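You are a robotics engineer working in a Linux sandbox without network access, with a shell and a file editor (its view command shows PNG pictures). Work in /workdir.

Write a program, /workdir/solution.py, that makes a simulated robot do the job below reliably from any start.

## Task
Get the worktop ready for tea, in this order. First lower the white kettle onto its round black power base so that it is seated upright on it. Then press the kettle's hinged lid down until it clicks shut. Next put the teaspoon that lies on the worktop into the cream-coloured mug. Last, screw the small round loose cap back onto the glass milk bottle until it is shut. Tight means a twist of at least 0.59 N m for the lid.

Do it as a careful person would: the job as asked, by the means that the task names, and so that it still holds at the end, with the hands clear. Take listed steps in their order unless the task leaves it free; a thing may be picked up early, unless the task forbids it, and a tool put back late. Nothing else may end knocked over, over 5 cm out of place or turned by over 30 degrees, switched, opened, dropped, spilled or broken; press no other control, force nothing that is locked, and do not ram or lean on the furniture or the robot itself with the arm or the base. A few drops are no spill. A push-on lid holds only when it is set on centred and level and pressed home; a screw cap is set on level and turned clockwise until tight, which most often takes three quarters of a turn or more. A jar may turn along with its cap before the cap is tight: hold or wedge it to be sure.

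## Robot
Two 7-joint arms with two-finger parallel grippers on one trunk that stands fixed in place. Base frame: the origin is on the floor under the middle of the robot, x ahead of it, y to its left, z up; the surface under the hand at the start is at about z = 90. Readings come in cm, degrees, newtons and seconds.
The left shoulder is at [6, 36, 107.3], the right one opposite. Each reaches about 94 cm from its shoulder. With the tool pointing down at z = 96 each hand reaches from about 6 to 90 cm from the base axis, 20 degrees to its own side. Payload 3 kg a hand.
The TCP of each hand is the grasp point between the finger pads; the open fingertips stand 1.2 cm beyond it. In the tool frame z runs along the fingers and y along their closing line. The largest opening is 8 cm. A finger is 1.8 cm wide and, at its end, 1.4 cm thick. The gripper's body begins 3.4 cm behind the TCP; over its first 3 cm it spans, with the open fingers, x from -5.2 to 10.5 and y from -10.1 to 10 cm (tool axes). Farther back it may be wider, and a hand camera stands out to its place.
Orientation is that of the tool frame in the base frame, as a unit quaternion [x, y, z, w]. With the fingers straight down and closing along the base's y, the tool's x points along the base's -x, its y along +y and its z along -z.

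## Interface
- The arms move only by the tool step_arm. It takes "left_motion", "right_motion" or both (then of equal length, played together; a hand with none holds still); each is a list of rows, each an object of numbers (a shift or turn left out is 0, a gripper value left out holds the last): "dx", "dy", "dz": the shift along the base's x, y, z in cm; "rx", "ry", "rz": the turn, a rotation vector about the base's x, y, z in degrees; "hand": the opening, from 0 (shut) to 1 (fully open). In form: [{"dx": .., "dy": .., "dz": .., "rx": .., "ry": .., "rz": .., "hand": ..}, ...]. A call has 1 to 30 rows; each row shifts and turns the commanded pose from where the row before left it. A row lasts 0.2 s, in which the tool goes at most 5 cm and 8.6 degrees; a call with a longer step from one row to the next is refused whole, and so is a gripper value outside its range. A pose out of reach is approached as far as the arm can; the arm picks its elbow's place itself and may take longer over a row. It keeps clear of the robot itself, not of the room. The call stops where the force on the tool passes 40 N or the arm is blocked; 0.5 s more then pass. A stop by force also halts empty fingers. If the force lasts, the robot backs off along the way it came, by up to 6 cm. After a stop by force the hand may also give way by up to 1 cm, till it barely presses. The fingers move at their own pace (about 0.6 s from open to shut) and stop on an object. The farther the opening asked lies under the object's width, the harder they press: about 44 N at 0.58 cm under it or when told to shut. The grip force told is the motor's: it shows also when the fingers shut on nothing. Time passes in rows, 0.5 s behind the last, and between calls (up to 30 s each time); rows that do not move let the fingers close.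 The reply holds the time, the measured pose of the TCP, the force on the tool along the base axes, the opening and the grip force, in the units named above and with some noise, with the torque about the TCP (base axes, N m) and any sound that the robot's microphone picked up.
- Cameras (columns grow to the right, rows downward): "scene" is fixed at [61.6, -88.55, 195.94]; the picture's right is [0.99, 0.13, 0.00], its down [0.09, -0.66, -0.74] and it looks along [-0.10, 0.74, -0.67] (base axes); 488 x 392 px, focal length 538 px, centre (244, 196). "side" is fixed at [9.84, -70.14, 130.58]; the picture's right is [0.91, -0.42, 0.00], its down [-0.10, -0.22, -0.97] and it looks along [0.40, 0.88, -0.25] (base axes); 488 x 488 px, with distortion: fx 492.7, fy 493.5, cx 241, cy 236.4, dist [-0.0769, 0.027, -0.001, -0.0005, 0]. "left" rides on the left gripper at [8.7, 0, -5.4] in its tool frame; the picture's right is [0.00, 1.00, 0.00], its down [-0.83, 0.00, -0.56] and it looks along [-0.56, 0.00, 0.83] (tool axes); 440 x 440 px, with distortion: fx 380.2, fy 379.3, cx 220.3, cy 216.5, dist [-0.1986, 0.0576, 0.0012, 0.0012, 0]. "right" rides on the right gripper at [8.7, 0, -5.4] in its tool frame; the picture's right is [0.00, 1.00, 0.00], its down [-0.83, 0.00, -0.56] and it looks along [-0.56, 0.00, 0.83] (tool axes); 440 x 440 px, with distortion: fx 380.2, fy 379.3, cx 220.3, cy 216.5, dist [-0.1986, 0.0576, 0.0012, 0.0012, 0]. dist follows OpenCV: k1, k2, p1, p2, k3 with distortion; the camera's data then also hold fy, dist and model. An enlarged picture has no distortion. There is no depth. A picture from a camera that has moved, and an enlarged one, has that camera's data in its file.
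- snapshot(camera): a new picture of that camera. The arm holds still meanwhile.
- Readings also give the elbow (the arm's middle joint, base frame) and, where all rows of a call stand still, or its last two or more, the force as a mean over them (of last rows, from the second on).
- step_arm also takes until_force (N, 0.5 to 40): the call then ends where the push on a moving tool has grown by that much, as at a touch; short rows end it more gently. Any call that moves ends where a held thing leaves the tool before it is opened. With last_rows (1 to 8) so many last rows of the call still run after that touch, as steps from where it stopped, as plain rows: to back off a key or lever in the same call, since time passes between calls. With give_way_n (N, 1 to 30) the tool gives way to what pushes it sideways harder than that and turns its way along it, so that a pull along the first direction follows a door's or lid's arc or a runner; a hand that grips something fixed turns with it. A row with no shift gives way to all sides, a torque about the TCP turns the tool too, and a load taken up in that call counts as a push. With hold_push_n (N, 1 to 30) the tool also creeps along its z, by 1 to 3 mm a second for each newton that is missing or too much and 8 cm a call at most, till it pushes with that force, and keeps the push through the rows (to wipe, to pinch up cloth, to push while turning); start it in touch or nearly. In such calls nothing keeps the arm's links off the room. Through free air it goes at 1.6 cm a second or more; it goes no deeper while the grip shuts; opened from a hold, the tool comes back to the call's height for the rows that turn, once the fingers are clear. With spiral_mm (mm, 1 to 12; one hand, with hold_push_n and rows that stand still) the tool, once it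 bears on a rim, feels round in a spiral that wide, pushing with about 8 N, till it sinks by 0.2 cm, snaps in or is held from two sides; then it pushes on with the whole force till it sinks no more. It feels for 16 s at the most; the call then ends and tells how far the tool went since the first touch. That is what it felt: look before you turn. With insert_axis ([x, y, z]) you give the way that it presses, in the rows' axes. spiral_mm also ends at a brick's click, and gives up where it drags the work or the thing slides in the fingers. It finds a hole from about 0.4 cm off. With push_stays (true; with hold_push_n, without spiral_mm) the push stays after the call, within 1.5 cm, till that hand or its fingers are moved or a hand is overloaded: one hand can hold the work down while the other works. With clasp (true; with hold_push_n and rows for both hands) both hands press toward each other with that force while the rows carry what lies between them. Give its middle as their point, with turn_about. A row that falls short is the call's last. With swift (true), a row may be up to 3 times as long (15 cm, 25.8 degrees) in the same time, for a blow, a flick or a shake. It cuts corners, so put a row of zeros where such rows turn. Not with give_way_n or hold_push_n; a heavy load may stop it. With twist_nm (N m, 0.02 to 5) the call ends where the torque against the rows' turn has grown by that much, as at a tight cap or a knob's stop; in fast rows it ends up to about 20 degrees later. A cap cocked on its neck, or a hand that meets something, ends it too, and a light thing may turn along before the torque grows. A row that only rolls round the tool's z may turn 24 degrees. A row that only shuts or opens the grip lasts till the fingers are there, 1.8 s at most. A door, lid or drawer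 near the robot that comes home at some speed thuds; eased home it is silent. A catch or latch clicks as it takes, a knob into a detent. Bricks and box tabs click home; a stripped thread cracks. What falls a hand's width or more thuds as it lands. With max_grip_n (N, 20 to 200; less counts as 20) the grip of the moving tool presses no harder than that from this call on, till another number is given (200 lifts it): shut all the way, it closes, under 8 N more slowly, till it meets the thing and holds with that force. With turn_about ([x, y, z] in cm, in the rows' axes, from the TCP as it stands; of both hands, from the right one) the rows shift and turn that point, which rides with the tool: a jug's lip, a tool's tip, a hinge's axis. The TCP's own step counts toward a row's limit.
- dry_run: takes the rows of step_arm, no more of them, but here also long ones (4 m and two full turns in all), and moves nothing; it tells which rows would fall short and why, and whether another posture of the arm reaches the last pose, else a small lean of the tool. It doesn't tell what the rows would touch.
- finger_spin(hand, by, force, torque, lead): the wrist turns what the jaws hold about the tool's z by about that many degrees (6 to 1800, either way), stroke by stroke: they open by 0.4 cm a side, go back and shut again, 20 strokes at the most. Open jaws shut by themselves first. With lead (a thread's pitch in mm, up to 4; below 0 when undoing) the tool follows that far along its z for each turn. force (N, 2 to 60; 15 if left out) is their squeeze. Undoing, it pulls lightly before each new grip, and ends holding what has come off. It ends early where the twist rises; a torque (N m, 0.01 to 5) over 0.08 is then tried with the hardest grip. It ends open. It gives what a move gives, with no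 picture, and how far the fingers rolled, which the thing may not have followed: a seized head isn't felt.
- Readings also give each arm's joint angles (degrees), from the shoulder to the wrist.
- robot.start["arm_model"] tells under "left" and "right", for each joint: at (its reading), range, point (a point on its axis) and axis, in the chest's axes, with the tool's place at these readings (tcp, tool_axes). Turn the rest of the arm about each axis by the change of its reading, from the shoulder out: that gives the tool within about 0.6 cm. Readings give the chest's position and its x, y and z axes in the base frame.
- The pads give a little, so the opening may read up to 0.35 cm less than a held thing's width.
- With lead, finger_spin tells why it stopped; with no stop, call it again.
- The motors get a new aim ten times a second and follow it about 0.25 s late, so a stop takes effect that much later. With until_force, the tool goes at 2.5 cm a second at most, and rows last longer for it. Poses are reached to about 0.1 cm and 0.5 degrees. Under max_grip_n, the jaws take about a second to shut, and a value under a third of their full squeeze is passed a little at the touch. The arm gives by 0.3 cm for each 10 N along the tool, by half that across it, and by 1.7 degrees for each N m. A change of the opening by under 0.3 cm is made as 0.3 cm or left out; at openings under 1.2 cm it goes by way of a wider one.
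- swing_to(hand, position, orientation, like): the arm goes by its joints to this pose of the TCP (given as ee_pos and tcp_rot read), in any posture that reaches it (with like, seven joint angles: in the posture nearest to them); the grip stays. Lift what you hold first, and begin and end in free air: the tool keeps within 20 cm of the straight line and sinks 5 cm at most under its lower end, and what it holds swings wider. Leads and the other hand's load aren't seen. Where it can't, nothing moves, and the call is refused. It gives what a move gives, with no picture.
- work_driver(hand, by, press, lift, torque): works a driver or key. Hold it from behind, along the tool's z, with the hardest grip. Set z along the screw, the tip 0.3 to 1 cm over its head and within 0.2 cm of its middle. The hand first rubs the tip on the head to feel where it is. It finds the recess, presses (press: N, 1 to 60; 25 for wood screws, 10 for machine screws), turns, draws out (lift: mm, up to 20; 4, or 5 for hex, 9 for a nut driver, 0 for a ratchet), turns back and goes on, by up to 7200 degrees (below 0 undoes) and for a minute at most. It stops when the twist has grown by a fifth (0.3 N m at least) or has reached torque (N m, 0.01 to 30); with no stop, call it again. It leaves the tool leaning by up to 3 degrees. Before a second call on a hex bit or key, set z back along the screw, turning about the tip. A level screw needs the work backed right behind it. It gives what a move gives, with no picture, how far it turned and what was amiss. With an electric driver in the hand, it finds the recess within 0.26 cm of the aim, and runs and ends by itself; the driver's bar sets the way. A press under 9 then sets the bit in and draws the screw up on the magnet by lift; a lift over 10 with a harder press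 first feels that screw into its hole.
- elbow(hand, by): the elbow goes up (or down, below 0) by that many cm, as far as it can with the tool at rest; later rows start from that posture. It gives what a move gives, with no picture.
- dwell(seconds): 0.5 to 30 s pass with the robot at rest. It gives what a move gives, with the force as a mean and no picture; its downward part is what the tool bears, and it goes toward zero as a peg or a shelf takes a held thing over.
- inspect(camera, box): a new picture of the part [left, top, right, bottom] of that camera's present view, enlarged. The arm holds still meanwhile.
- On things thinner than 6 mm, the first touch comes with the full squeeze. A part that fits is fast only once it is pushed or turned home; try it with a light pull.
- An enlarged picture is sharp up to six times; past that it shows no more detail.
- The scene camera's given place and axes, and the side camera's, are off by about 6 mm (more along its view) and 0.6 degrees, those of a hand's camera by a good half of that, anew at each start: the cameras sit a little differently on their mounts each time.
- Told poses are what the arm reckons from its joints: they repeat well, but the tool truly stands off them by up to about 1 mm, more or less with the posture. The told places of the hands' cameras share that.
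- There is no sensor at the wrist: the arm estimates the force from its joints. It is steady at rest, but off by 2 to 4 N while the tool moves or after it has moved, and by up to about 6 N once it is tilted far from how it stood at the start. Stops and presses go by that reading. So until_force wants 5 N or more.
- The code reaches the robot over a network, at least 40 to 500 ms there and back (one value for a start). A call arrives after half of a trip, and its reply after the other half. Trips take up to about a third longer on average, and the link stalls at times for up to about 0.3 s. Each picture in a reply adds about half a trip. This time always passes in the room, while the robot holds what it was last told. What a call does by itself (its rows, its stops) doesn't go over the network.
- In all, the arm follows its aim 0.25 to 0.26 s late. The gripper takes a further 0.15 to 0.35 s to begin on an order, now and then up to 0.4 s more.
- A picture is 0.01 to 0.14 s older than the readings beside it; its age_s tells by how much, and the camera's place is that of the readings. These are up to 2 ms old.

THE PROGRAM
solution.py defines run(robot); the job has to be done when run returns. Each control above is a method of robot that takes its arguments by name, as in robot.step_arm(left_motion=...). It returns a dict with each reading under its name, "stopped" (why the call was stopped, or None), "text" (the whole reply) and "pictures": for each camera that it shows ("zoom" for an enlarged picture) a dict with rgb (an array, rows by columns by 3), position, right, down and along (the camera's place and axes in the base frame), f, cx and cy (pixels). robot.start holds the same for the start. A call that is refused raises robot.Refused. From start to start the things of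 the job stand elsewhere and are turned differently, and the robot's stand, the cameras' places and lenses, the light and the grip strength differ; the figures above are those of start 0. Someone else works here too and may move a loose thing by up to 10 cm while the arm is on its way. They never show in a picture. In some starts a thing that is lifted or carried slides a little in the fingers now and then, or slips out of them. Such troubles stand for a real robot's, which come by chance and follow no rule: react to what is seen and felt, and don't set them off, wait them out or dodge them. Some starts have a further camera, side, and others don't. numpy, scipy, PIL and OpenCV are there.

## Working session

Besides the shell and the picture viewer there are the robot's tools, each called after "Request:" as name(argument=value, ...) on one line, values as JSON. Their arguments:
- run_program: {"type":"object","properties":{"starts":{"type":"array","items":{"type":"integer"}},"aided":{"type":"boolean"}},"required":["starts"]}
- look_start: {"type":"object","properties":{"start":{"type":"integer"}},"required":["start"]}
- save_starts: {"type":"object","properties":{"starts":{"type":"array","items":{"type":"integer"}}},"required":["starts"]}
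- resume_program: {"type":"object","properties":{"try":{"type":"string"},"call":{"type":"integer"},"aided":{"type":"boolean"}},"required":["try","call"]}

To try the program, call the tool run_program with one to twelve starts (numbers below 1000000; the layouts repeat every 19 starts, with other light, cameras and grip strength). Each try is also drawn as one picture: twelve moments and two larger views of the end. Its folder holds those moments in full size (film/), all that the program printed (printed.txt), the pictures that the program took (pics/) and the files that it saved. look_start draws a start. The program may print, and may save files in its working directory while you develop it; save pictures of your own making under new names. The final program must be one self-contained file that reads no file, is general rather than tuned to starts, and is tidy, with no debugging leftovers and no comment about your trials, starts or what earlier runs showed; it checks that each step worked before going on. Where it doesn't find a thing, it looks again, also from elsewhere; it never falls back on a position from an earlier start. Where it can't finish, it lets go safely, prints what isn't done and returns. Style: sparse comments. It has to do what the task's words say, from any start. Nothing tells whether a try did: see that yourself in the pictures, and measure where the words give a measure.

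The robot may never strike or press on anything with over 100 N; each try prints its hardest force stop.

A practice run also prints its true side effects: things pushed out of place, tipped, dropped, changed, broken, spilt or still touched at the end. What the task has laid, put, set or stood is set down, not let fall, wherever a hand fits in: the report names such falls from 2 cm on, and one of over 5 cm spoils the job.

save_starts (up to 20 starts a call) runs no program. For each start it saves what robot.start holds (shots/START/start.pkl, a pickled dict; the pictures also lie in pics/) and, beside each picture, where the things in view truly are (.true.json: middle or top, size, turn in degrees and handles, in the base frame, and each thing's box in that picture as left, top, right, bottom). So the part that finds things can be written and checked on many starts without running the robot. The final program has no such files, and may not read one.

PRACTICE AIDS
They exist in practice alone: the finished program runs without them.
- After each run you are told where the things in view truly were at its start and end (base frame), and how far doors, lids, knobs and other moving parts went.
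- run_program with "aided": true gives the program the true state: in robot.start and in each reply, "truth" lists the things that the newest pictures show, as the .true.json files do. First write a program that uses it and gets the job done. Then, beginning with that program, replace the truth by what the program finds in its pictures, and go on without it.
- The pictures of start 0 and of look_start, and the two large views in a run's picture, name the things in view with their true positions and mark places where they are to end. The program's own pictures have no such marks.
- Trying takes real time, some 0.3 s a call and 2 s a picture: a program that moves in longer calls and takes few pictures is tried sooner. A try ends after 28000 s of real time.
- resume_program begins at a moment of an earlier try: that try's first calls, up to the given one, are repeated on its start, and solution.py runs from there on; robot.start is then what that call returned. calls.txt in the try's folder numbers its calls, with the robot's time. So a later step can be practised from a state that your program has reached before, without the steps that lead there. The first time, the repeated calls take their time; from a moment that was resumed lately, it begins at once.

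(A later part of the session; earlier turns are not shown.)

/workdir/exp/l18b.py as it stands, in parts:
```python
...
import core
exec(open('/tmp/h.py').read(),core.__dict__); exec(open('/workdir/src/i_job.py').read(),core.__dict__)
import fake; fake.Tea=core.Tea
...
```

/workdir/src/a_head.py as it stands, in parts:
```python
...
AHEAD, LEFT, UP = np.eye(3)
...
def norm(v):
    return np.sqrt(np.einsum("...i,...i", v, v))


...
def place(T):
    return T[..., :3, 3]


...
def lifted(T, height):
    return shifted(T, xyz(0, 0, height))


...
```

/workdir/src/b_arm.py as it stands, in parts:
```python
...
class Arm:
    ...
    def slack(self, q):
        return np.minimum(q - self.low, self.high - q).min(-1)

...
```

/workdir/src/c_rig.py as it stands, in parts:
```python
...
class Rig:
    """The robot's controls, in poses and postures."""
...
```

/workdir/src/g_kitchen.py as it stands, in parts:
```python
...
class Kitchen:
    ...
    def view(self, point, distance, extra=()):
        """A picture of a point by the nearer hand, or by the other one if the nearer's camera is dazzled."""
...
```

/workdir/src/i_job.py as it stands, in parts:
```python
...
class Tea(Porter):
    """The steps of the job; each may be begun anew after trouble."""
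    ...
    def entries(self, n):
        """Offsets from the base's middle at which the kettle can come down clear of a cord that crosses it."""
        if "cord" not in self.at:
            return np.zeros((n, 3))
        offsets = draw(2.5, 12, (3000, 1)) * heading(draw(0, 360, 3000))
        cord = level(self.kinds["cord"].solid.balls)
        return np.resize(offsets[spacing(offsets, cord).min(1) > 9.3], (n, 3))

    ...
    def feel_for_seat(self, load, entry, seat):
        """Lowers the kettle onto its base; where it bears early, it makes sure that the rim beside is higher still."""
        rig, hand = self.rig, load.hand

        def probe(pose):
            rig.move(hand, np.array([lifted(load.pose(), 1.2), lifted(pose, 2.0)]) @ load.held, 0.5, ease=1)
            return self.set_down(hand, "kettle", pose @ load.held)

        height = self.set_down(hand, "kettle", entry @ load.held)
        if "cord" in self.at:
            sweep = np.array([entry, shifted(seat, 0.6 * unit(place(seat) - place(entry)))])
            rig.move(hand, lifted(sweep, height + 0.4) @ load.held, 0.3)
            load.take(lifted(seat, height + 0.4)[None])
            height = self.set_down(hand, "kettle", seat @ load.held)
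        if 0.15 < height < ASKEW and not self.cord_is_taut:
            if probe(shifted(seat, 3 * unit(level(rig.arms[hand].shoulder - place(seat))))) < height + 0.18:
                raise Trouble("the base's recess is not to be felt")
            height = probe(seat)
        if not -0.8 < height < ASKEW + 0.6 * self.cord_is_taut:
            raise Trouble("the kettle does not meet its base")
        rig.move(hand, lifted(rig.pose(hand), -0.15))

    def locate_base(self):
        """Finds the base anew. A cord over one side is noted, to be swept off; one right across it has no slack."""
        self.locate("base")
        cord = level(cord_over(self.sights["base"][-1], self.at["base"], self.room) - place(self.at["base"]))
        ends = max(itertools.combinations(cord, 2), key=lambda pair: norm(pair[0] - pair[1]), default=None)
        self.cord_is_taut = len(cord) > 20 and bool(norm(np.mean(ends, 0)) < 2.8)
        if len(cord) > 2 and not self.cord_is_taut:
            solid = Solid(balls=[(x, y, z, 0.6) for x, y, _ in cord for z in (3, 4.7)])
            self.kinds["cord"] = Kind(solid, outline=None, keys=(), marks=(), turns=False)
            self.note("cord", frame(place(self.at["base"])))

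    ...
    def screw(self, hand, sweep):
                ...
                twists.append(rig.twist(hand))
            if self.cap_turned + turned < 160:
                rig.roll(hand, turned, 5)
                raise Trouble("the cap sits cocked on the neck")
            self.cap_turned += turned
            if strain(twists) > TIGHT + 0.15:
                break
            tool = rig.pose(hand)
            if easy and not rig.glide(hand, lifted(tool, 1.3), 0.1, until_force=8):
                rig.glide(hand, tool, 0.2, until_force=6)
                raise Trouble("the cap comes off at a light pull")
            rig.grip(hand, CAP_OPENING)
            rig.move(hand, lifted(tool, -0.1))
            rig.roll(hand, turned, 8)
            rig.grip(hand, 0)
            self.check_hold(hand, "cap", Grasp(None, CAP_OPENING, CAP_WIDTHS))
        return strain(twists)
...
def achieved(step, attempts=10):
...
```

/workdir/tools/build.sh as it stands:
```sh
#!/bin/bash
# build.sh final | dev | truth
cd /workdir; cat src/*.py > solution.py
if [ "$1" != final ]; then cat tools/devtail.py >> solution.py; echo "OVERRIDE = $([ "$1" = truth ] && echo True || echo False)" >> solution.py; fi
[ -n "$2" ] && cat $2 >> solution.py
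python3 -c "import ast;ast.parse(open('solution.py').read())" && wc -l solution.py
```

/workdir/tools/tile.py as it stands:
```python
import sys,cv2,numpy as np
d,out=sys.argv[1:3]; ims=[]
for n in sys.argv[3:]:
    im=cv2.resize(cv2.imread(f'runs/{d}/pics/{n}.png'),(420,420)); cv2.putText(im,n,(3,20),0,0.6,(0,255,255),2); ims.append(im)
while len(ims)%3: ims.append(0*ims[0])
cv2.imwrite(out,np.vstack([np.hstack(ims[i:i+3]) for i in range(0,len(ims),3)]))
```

View /workdir/viz/t.png

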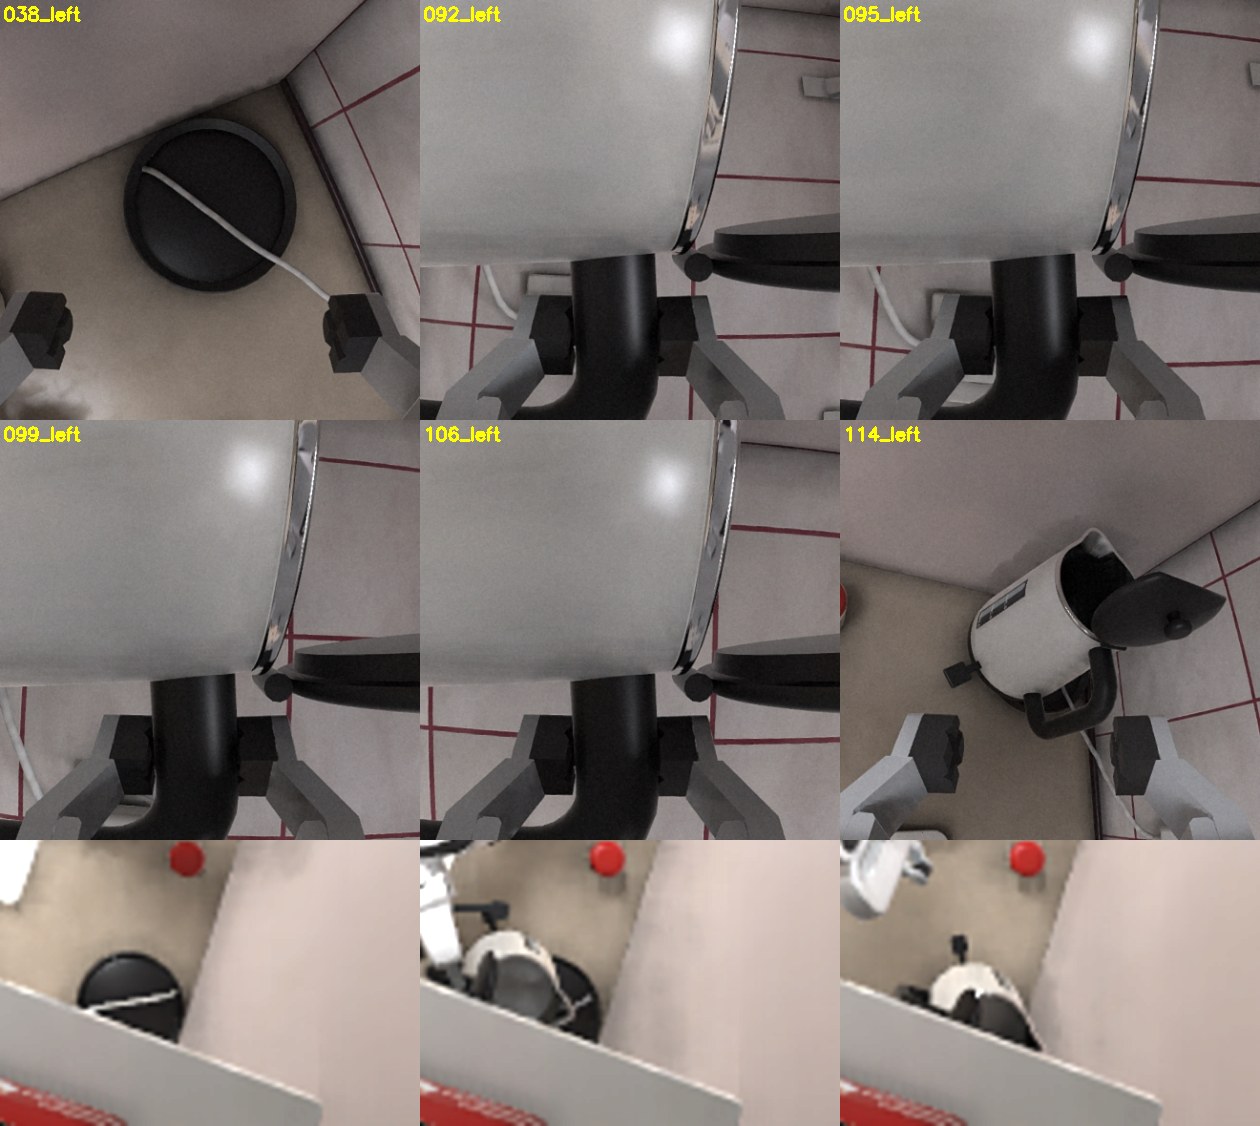

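```bash
cd /workdir && python3 - <<'E'
p='src/i_job.py'
s=open(p).read()
def rep(old,new):
    global s
    assert s.count(old)==1,old; s=s.replace(old,new)
rep('''        if "cord" not in self.at:
            return np.zeros((n, 3))
''','''        if "cord" not in self.at or self.cord_is_taut:
            return np.zeros((n, 3))
''')
rep('''        if "cord" in self.at:
            sweep = np.array''','''        if norm(place(seat) - place(entry)) > 1:
            sweep = np.array''')
rep('''        """Finds the base anew. A cord over one side is noted, to be swept off; one right across it has no slack."""
''','''        """Finds the base anew, and any cord over it: one to a side can be swept off, one right across has no slack."""
''')
rep('''        if len(cord) > 2 and not self.cord_is_taut:
            solid''','''        if self.cord_is_taut:
            cord = np.linspace(2 * ends[0] - ends[1], 2 * ends[1] - ends[0], 50)
        if len(cord) > 2:
            solid''')
rep("lifted(tool, 1.3), 0.1, until_force=8)","lifted(tool, 1.8), 0.1, until_force=8)")
open(p,'w').write(s)
E
awk 'length>120' src/*.py; cat extra/kettle_only.py
python3 tools/tile.py 064_start2068 viz/t.png 466_left 472_right 476_right 508_right 516_right 523_right
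python3 - <<'E'
import cv2,numpy as np
a=[cv2.imread('/workdir/runs/064_start2068/film/'+n) for n in ['10_915s.png','11_1048s.png']]
b=np.hstack([cv2.resize(x,(630,394)) for x in a])
t=cv2.imread('/workdir/viz/t.png'); cv2.imwrite('/workdir/viz/t.png',np.vstack([t,b]))
E
sed -n '424,440p' runs/064_start2068/calls.txt; grep -n "FURNITURE =\|WORKTOP =" -A8 src/e_things.py | head -40
```

```text
def run(robot):
    try:
        tea = Tea(Rig(robot))
        achieved(tea.seat_kettle, 2)
        _log('final', *_kb())
        for k in range(2):
            _STATE['tag'] = 'after'
            tea.view(place(tea.at['base']) + 3 * UP + [0, -6 * k, 0], 40)
    finally:
        _json.dump(_META, open('meta.json', 'w'))
424 918.7 s step_arm
425 921.2 s step_arm
426 922.9 s step_arm
427 925.7 s step_arm
428 926.9 s step_arm
429 929.0 s step_arm
430 931.2 s step_arm
431 932.4 s step_arm
432 933.9 s step_arm
433 935.5 s step_arm
434 936.7 s step_arm
435 938.2 s step_arm
436 940.0 s step_arm
437 942.5 s step_arm
438 944.5 s step_arm
439 947.3 s step_arm
440 950.3 s swing_to
151:FURNITURE = Solid([
152-    [(0, 50), (-300, 50), (-90, 200)], [(-300, 50), (0, 50), (-90, 200)],           # walls
153-    [(-33, 0), (-170, -55), (52, 200)], [(-29, 0), (-170, -55), (50, 200)],         # cupboard and its light
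154-    [(-38, 0), (-170, -86), (56, 200)], [(-21, 0), (-62, 0), (58, 200)],            # its handles, shelf
155-    [(-10, 0), (-62, 0), (41, 200)], [(-3.5, 0), (-38.5, -34.5), (12, 21)],         # brackets, plug
156-    [(-22, 0), (-80, -46), (0, 17)], [(-52, 0), (-170, -110), (0, 16)]])            # crockery, draining rack
157:WORKTOP = Solid([[(-DEPTH - 1, 0), (-300, 0), (-90, 0.5)], [(-300, 0), (-300, 0), (-90, -8)]])
158-BRINK = Solid([[(-300, -DEPTH), (-300, 0), (-90, 200)]])
159-OVER_BASIN = Solid([[(-16, 16), (-18, 18), (0, 200)]])
160-ROOM_EDGES = Outline([stroke(ends, 2.0) for ends in (
161-    [(-DEPTH, -105, 0), (-DEPTH, 0, 0), (-1, 0, 0)], [(-0.5, -50, 0), (-0.5, 0, 0)], [(0, -50, 0.9), (0, 0, 0.9)],
162-    [(0, 0, 1), (0, 0, 35)])])
```

View /workdir/viz/t.png

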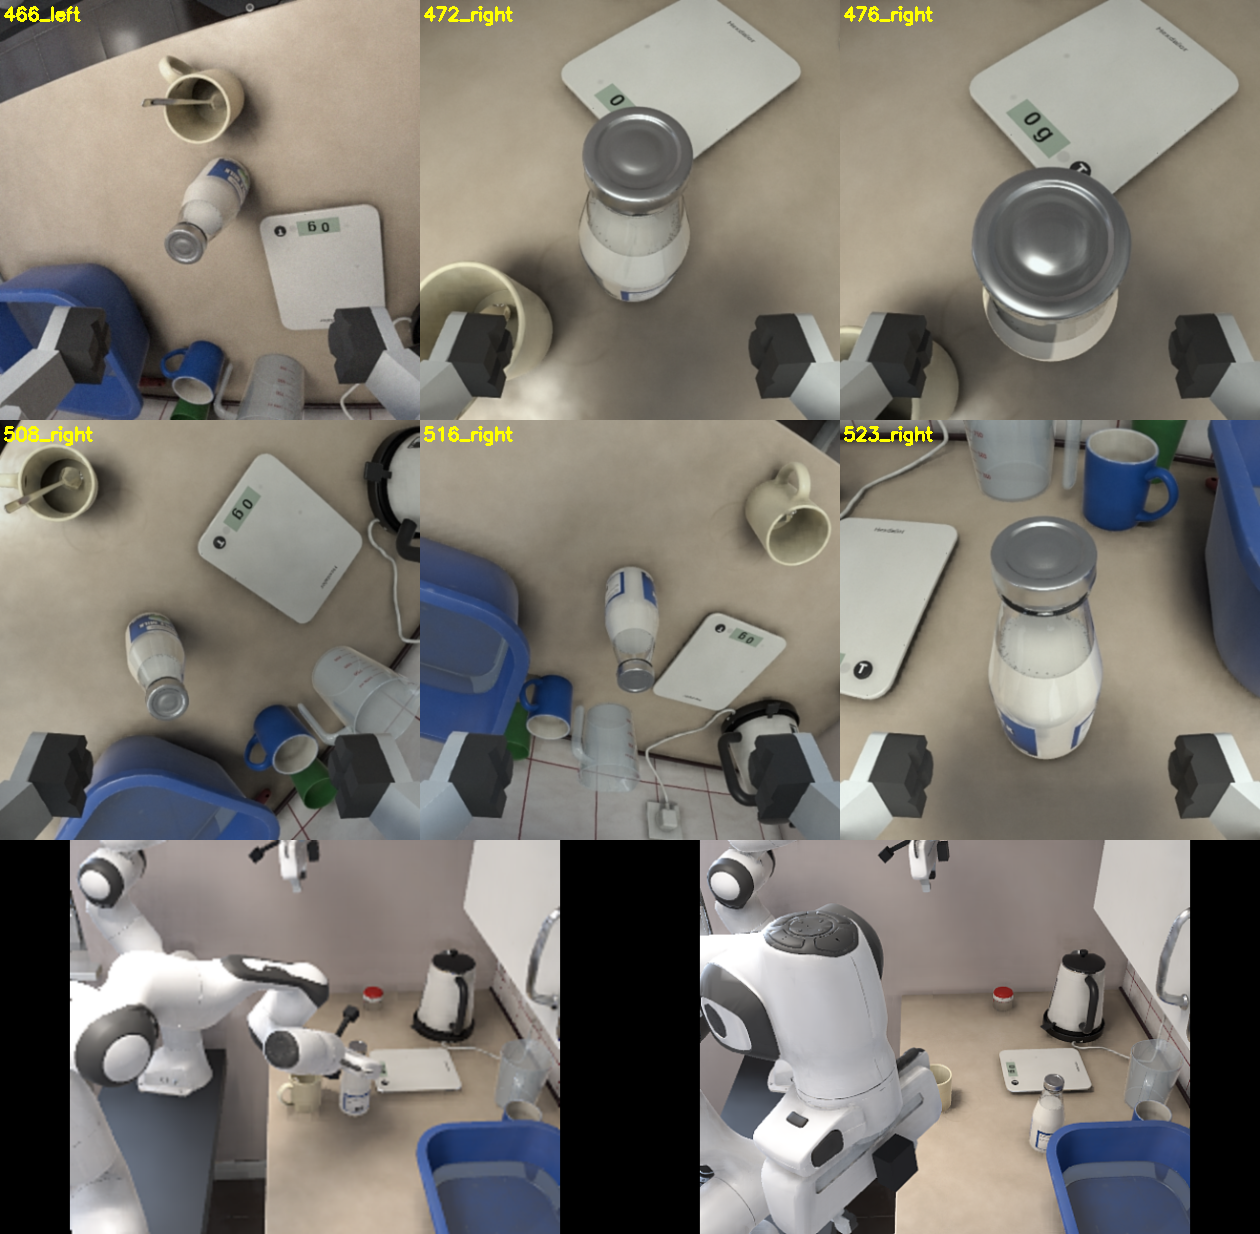

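```bash
cd /workdir && cat > extra/kettle2.py <<'E'


def run(robot):
    try:
        tea = Tea(Rig(robot))
        achieved(tea.seat_kettle, 3) and achieved(tea.shut_lid, 2)
        tea.view(place(tea.at['base']) + 3 * UP + [0, -6, 0], 40)
    finally:
        _json.dump(_META, open('meta.json', 'w'))
E
tools/build.sh dev extra/kettle2.py
```

```text
2335 solution.py
```

Request:
run_program(starts=[2070,18,37,2032,2069], aided=true)

```text
start 2070: the program ran to its end; ended at 194 s after 103 calls; force stops 0; side effects: none; picture: runs/065_start2070/film.png
truly, at the start (base frame, cm): kettle middle [49.7, 35.4, 99.8], turned -90.0 degrees; kettle base top [95.4, 52.1, 91.7], turned 37.0 degrees; kettle lid middle [49.8, 33.2, 115.6], turned to 81.8 degrees (shut 0.0, open 82.0); teaspoon middle [72.3, 2.1, 90.7], turned 45.0 degrees; mug middle [64.9, 36.1, 94.7], turned 97.0 degrees; glass milk bottle middle [45.1, 8.0, 99.4], turned 86.0 degrees; kettle switch middle [40.0, 33.0, 92.2], turned to 0.0 degrees (shut 0.0, open 14.0)
truly, at the end (base frame, cm): kettle middle [94.3, 48.2, 102.0], turned -100.0 degrees; kettle base top [95.8, 51.3, 91.7], turned 39.0 degrees; kettle lid middle [93.8, 50.1, 112.3], turned to -0.0 degrees (shut 0.0, open 82.0); teaspoon middle [72.3, 2.1, 90.7], turned 45.0 degrees; mug middle [64.9, 36.1, 94.7], turned 97.0 degrees; glass milk bottle middle [45.1, 8.0, 99.4], turned 86.0 degrees; tea box middle [100.0, 37.0, 154.9], turned -87.0 degrees; kettle base plug middle [108.8, 26.0, 107.0], turned -90.0 degrees; kettle switch middle [85.2, 48.3, 93.4], turned to 0.0 degrees (shut 0.0, open 14.0); salt shaker middle [100.0, 24.0, 155.4], turned -90.0 degrees; kettle base cord middle [99.4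, 41.6, 95.3]; dial middle [69.0, 53.0, 94.8], turned to 0.0 degrees (shut 0.0, open 355.0); kettle base middle [95.8, 51.3, 91.1], turned 59.0 degrees; kitchen timer middle [69.0, 53.0, 91.7], turned -75.0 degrees; pepper mill middle [100.0, 16.0, 160.0], turned -90.0 degrees; kitchen scale middle [75.5, 20.0, 90.9], turned -90.0 degrees
truly, parts that move: kettle lid turns from 0 (shut) to 82 (open) degrees: 81.8 at the start, -0 to 81.9 on the way, -0 at the end; kettle switch turns from 0 (shut) to 14 (open) degrees: 0 at the start, 0 to 0 on the way, 0 at the end; dial turns from 0 (shut) to 355 (open) degrees: 0 at the start, 0 to 0 on the way, 0 at the end; kitchen scale tare button slides from 0 (shut) to 2 (open) mm: -0 at the start, -0 to -0 on the way, -0 at the end

start 18: the program ran to its end; ended at 186 s after 103 calls; force stops 0; side effects: none; picture: runs/065_start18/film.png
truly, at the start (base frame, cm): kettle middle [49.7, 35.3, 99.8], turned -90.0 degrees; kettle base top [95.4, 52.1, 91.7], turned 37.0 degrees; kettle lid middle [49.8, 33.2, 115.6], turned to 81.8 degrees (shut 0.0, open 82.0); teaspoon middle [72.3, 2.1, 90.7], turned 45.0 degrees; mug middle [64.9, 36.1, 94.7], turned 97.0 degrees; glass milk bottle middle [45.1, 8.0, 99.4], turned 86.0 degrees; lid middle [55.0, -12.0, 90.6], turned -90.0 degrees; kettle switch middle [40.1, 32.9, 92.2], turned to 0.0 degrees (shut 0.0, open 14.0)
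truly, at the end (base frame, cm): kettle middle [94.2, 48.0, 102.0], turned -97.0 degrees; kettle base top [95.8, 51.3, 91.7], turned 39.0 degrees; kettle lid middle [93.5, 49.9, 112.2], turned to -0.0 degrees (shut 0.0, open 82.0); teaspoon middle [72.3, 2.1, 90.7], turned 45.0 degrees; mug middle [64.9, 36.1, 94.7], turned 97.0 degrees; glass milk bottle middle [45.1, 8.0, 99.4], turned 86.0 degrees; tea box middle [100.0, 37.0, 154.9], turned -87.0 degrees; salt shaker middle [100.0, 24.0, 155.4], turned -90.0 degrees; kettle base plug middle [108.8, 26.0, 107.0], turned -90.0 degrees; kettle switch middle [85.1, 47.4, 93.3], turned to -0.0 degrees (shut 0.0, open 14.0); dial middle [69.0, 53.0, 94.8], turned to 0.0 degrees (shut 0.0, open 355.0); kettle base cord middle [99.4, 41.6, 95.3]; kitchen scale middle [75.5, 20.0, 90.9], turned -90.0 degrees; kitchen timer middle [69.0, 53.0, 91.7], turned -75.0 degrees; kettle base middle [95.8, 51.3, 91.1], turned 59.0 degrees; kitchen scale tare button middle [66.9, 14.5, 91.9], slid to -0.0 (shut 0.0, open 0.2)
truly, parts that move: kettle lid turns from 0 (shut) to 82 (open) degrees: 81.8 at the start, -0 to 82 on the way, -0 at the end; kettle switch turns from 0 (shut) to 14 (open) degrees: 0 at the start, 0 to 0 on the way, -0 at the end; kitchen scale tare button slides from 0 (shut) to 2 (open) mm: -0 at the start, -0 to -0 on the way, -0 at the end; dial turns from 0 (shut) to 355 (open) degrees: 0 at the start, 0 to 0 on the way, 0 at the end

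start 37: the program ran to its end; ended at 165 s after 103 calls; force stops 0; side effects: none; picture: runs/065_start37/film.png
truly, at the start (base frame, cm): kettle middle [49.7, 35.3, 99.8], turned -90.0 degrees; kettle base top [95.4, 52.1, 91.7], turned 37.0 degrees; kettle lid middle [49.8, 33.2, 115.6], turned to 81.8 degrees (shut 0.0, open 82.0); teaspoon middle [72.3, 2.1, 90.7], turned 45.0 degrees; mug middle [64.9, 36.1, 94.7], turned 97.0 degrees; glass milk bottle middle [45.1, 8.0, 99.4], turned 86.0 degrees
truly, at the end (base frame, cm): kettle middle [96.3, 49.0, 102.1], turned -102.0 degrees; kettle base top [95.8, 51.3, 91.7], turned 39.0 degrees; kettle lid middle [97.6, 51.9, 112.0], turned to -0.0 degrees (shut 0.0, open 82.0); teaspoon middle [72.3, 2.1, 90.7], turned 45.0 degrees; mug middle [64.9, 36.1, 94.7], turned 97.0 degrees; glass milk bottle middle [45.1, 8.0, 99.4], turned 86.0 degrees; kettle switch middle [85.8, 48.6, 95.2], turned to 0.0 degrees (shut 0.0, open 14.0); kettle base plug middle [108.8, 26.0, 107.0], turned -90.0 degrees; kettle base cord middle [99.4, 41.6, 95.3]; kettle base middle [95.8, 51.3, 91.1], turned 59.0 degrees; dial middle [69.0, 53.0, 94.8], turned to 0.0 degrees (shut 0.0, open 355.0); kitchen scale middle [75.5, 20.0, 90.9], turned -90.0 degrees; tea box middle [100.0, 37.0, 154.9], turned -87.0 degrees; kitchen timer middle [69.0, 53.0, 91.7], turned -75.0 degrees; measuring jug middle [98.0, 7.0, 97.2], turned -120.0 degrees; salt shaker middle [100.0, 24.0, 155.4], turned -90.0 degrees
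truly, parts that move: kettle lid turns from 0 (shut) to 82 (open) degrees: 81.8 at the start, -0 to 81.9 on the way, -0 at the end; kitchen scale tare button slides from 0 (shut) to 2 (open) mm: -0 at the start, -0 to -0 on the way, -0 at the end; kettle switch turns from 0 (shut) to 14 (open) degrees: 0 at the start, 0 to 0 on the way, 0 at the end; dial turns from 0 (shut) to 355 (open) degrees: 0 at the start, 0 to 0 on the way, 0 at the end

start 2032: the program ran to its end; ended at 188 s after 107 calls; force stops 0; side effects: none; picture: runs/065_start2032/film.png
truly, at the start (base frame, cm): kettle middle [49.7, 35.3, 99.8], turned -90.0 degrees; kettle base top [95.4, 52.1, 91.7], turned 37.0 degrees; kettle lid middle [49.8, 33.2, 115.6], turned to 81.8 degrees (shut 0.0, open 82.0); teaspoon middle [72.3, 2.1, 90.7], turned 45.0 degrees; mug middle [64.9, 36.1, 94.7], turned 97.0 degrees; glass milk bottle middle [45.1, 8.0, 99.4], turned 86.0 degrees; kettle switch middle [40.1, 32.9, 92.2], turned to 0.0 degrees (shut 0.0, open 14.0)
truly, at the end (base frame, cm): kettle middle [96.4, 48.9, 102.1], turned -99.0 degrees; kettle base top [95.8, 51.3, 91.7], turned 39.0 degrees; kettle lid middle [97.7, 51.9, 112.0], turned to -0.0 degrees (shut 0.0, open 82.0); teaspoon middle [72.3, 2.1, 90.7], turned 45.0 degrees; mug middle [64.9, 36.1, 94.7], turned 97.0 degrees; glass milk bottle middle [45.1, 8.0, 99.4], turned 86.0 degrees; kettle switch middle [85.9, 47.8, 95.3], turned to -0.0 degrees (shut 0.0, open 14.0); tea box middle [100.0, 37.0, 154.9], turned -87.0 degrees; kettle base plug middle [108.8, 26.0, 107.0], turned -90.0 degrees; kettle base cord middle [99.4, 41.6, 95.3]; dial middle [69.0, 53.0, 94.8], turned to 0.0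 degrees (shut 0.0, open 355.0); salt shaker middle [100.0, 24.0, 155.4], turned -90.0 degrees; glass storage jar middle [100.0, 51.0, 159.2], turned -90.0 degrees; kitchen timer middle [69.0, 53.0, 91.7], turned -75.0 degrees; kettle base middle [95.8, 51.3, 91.1], turned 59.0 degrees; kitchen scale middle [75.5, 20.0, 90.9], turned -90.0 degrees
truly, parts that move: kettle lid turns from 0 (shut) to 82 (open) degrees: 81.8 at the start, -0 to 81.8 on the way, -0 at the end; kettle switch turns from 0 (shut) to 14 (open) degrees: 0 at the start, 0 to 0 on the way, -0 at the end; dial turns from 0 (shut) to 355 (open) degrees: 0 at the start, 0 to 0 on the way, 0 at the end; kitchen scale tare button slides from 0 (shut) to 2 (open) mm: -0 at the start, -0 to -0 on the way, -0 at the end

start 2069: the program ran to its end; ended at 157 s after 103 calls; force stops 0; side effects: none; picture: runs/065_start2069/film.png
truly, at the start (base frame, cm): kettle middle [43.4, 36.3, 99.8], turned -4.0 degrees; kettle base top [94.5, 41.4, 91.7], turned 133.0 degrees; kettle lid middle [45.6, 36.2, 115.6], turned to 81.8 degrees (shut 0.0, open 82.0); teaspoon middle [44.8, -7.4, 90.7], turned 48.0 degrees; mug middle [46.3, 6.6, 94.7], turned 77.0 degrees; glass milk bottle middle [69.9, -4.6, 99.4], turned -118.0 degrees; crockery cupboard light button middle [78.4, -3.0, 140.6], slid to -0.0 (shut 0.0, open 0.2)
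truly, at the end (base frame, cm): kettle middle [94.0, 38.3, 101.4], turned -97.0 degrees; kettle base top [94.5, 41.4, 91.7], turned 133.0 degrees; kettle lid middle [94.4, 41.0, 111.5], turned to -0.0 degrees (shut 0.0, open 82.0); teaspoon middle [44.8, -7.4, 90.7], turned 48.0 degrees; mug middle [46.3, 6.6, 94.7], turned 77.0 degrees; glass milk bottle middle [69.9, -4.6, 99.4], turned -118.0 degrees; kettle switch middle [84.1, 37.1, 93.8], turned to 0.0 degrees (shut 0.0, open 14.0); kettle base plug middle [103.8, 21.0, 107.0], turned -90.0 degrees; kitchen scale middle [70.5, 15.0, 90.9], turned -90.0 degrees; kettle base cord middle [94.9, 24.8, 93.4]; kitchen scale tare button middle [61.9, 9.5, 91.9], slid to -0.0 (shut 0.0, open 0.2); dial middle [64.0, 48.0, 94.8], turned to 0.0 degrees (shut 0.0, open 355.0); kettle base middle [94.5, 41.4, 91.1], turned 153.0 degrees; measuring jug middle [93.0, 2.0, 97.2], turned -120.0 degrees; kitchen timer middle [64.0, 48.0, 91.7], turned -75.0 degrees; crockery cupboard light button middle [78.4, -3.0, 140.6], slid to -0.0 (shut 0.0, open 0.2)
truly, parts that move: kettle lid turns from 0 (shut) to 82 (open) degrees: 81.8 at the start, -0 to 81.9 on the way, -0 at the end; crockery cupboard light button slides from 0 (shut) to 2 (open) mm: -0 at the start, -0 to -0 on the way, -0 at the end; kitchen scale tare button slides from 0 (shut) to 2 (open) mm: -0 at the start, -0 to -0 on the way, -0 at the end; kettle switch turns from 0 (shut) to 14 (open) degrees: 0 at the start, 0 to 0 on the way, 0 at the end; dial turns from 0 (shut) to 355 (open) degrees: 0 at the start, 0 to 0 on the way, 0 at the end
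```

```bash
cd /workdir && tools/build.sh final && awk 'length>120' solution.py; cp solution.py old/final_066.py; cp -r src old/src_066; sed -n 1,24p solution.py; grep -n "_log\|open(\|truth\|pickle" solution.py; python3 -m pyflakes solution.py 2>&1 | head; diff old/final_063.py solution.py
```

```text
2018 solution.py
"""Tea things: seat the kettle, shut its lid, put the teaspoon in the mug, cap the milk bottle.

Lengths are in cm, angles in degrees, forces in N. Poses are 4 x 4 matrices in the robot's base
frame, and most helpers take whole batches of them.
"""
import itertools
from collections import namedtuple
from contextlib import contextmanager, suppress

import cv2
import numpy as np
from numpy.linalg import inv
from scipy import ndimage
from scipy.spatial import KDTree
from scipy.spatial.transform import Rotation

TOP = 90.0
AHEAD, LEFT, UP = np.eye(3)
HANDS = ("left", "right")
RNG = np.random.default_rng(1)


class Trouble(Exception):
    """A step did not go as planned."""
python3.13: No module named pyflakes
1527c1527
<         if "cord" not in self.at:
---
>         if "cord" not in self.at or self.cord_is_taut:
1580c1580
<         if "cord" in self.at:
---
>         if norm(place(seat) - place(entry)) > 1:
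1594c1594
<         """Finds the base anew. A cord over one side is noted, to be swept off; one right across it has no slack."""
---
>         """Finds the base anew, and any cord over it: one to a side can be swept off, one right across has no slack."""
1599c1599,1601
<         if len(cord) > 2 and not self.cord_is_taut:
---
>         if self.cord_is_taut:
>             cord = np.linspace(2 * ends[0] - ends[1], 2 * ends[1] - ends[0], 50)
>         if len(cord) > 2:
1837c1839,1840
<             if easy and not rig.glide(hand, lifted(tool, 0.8), 0.1, until_force=8):
---
>             if easy and not rig.glide(hand, lifted(tool, 1.8), 0.1, until_force=8):
>                 rig.glide(hand, tool, 0.2, until_force=6)
1857,1858c1860
<         if height > 0.15 and "sank" not in str(rig.rows(hand, [{}] * 3, hold_push_n=6, spiral_mm=7)["stopped"]):
<             raise Trouble("the cap does not settle on the bottle's mouth")
---
>         settled = height < 0.15 or "sank" in str(rig.rows(hand, [{}] * 3, hold_push_n=6, spiral_mm=7)["stopped"])
1859a1862,1863
>         if not settled and place(here)[2] > place(tool)[2] + height - 0.38:
>             raise Trouble("the cap does not settle on the bottle's mouth")
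```

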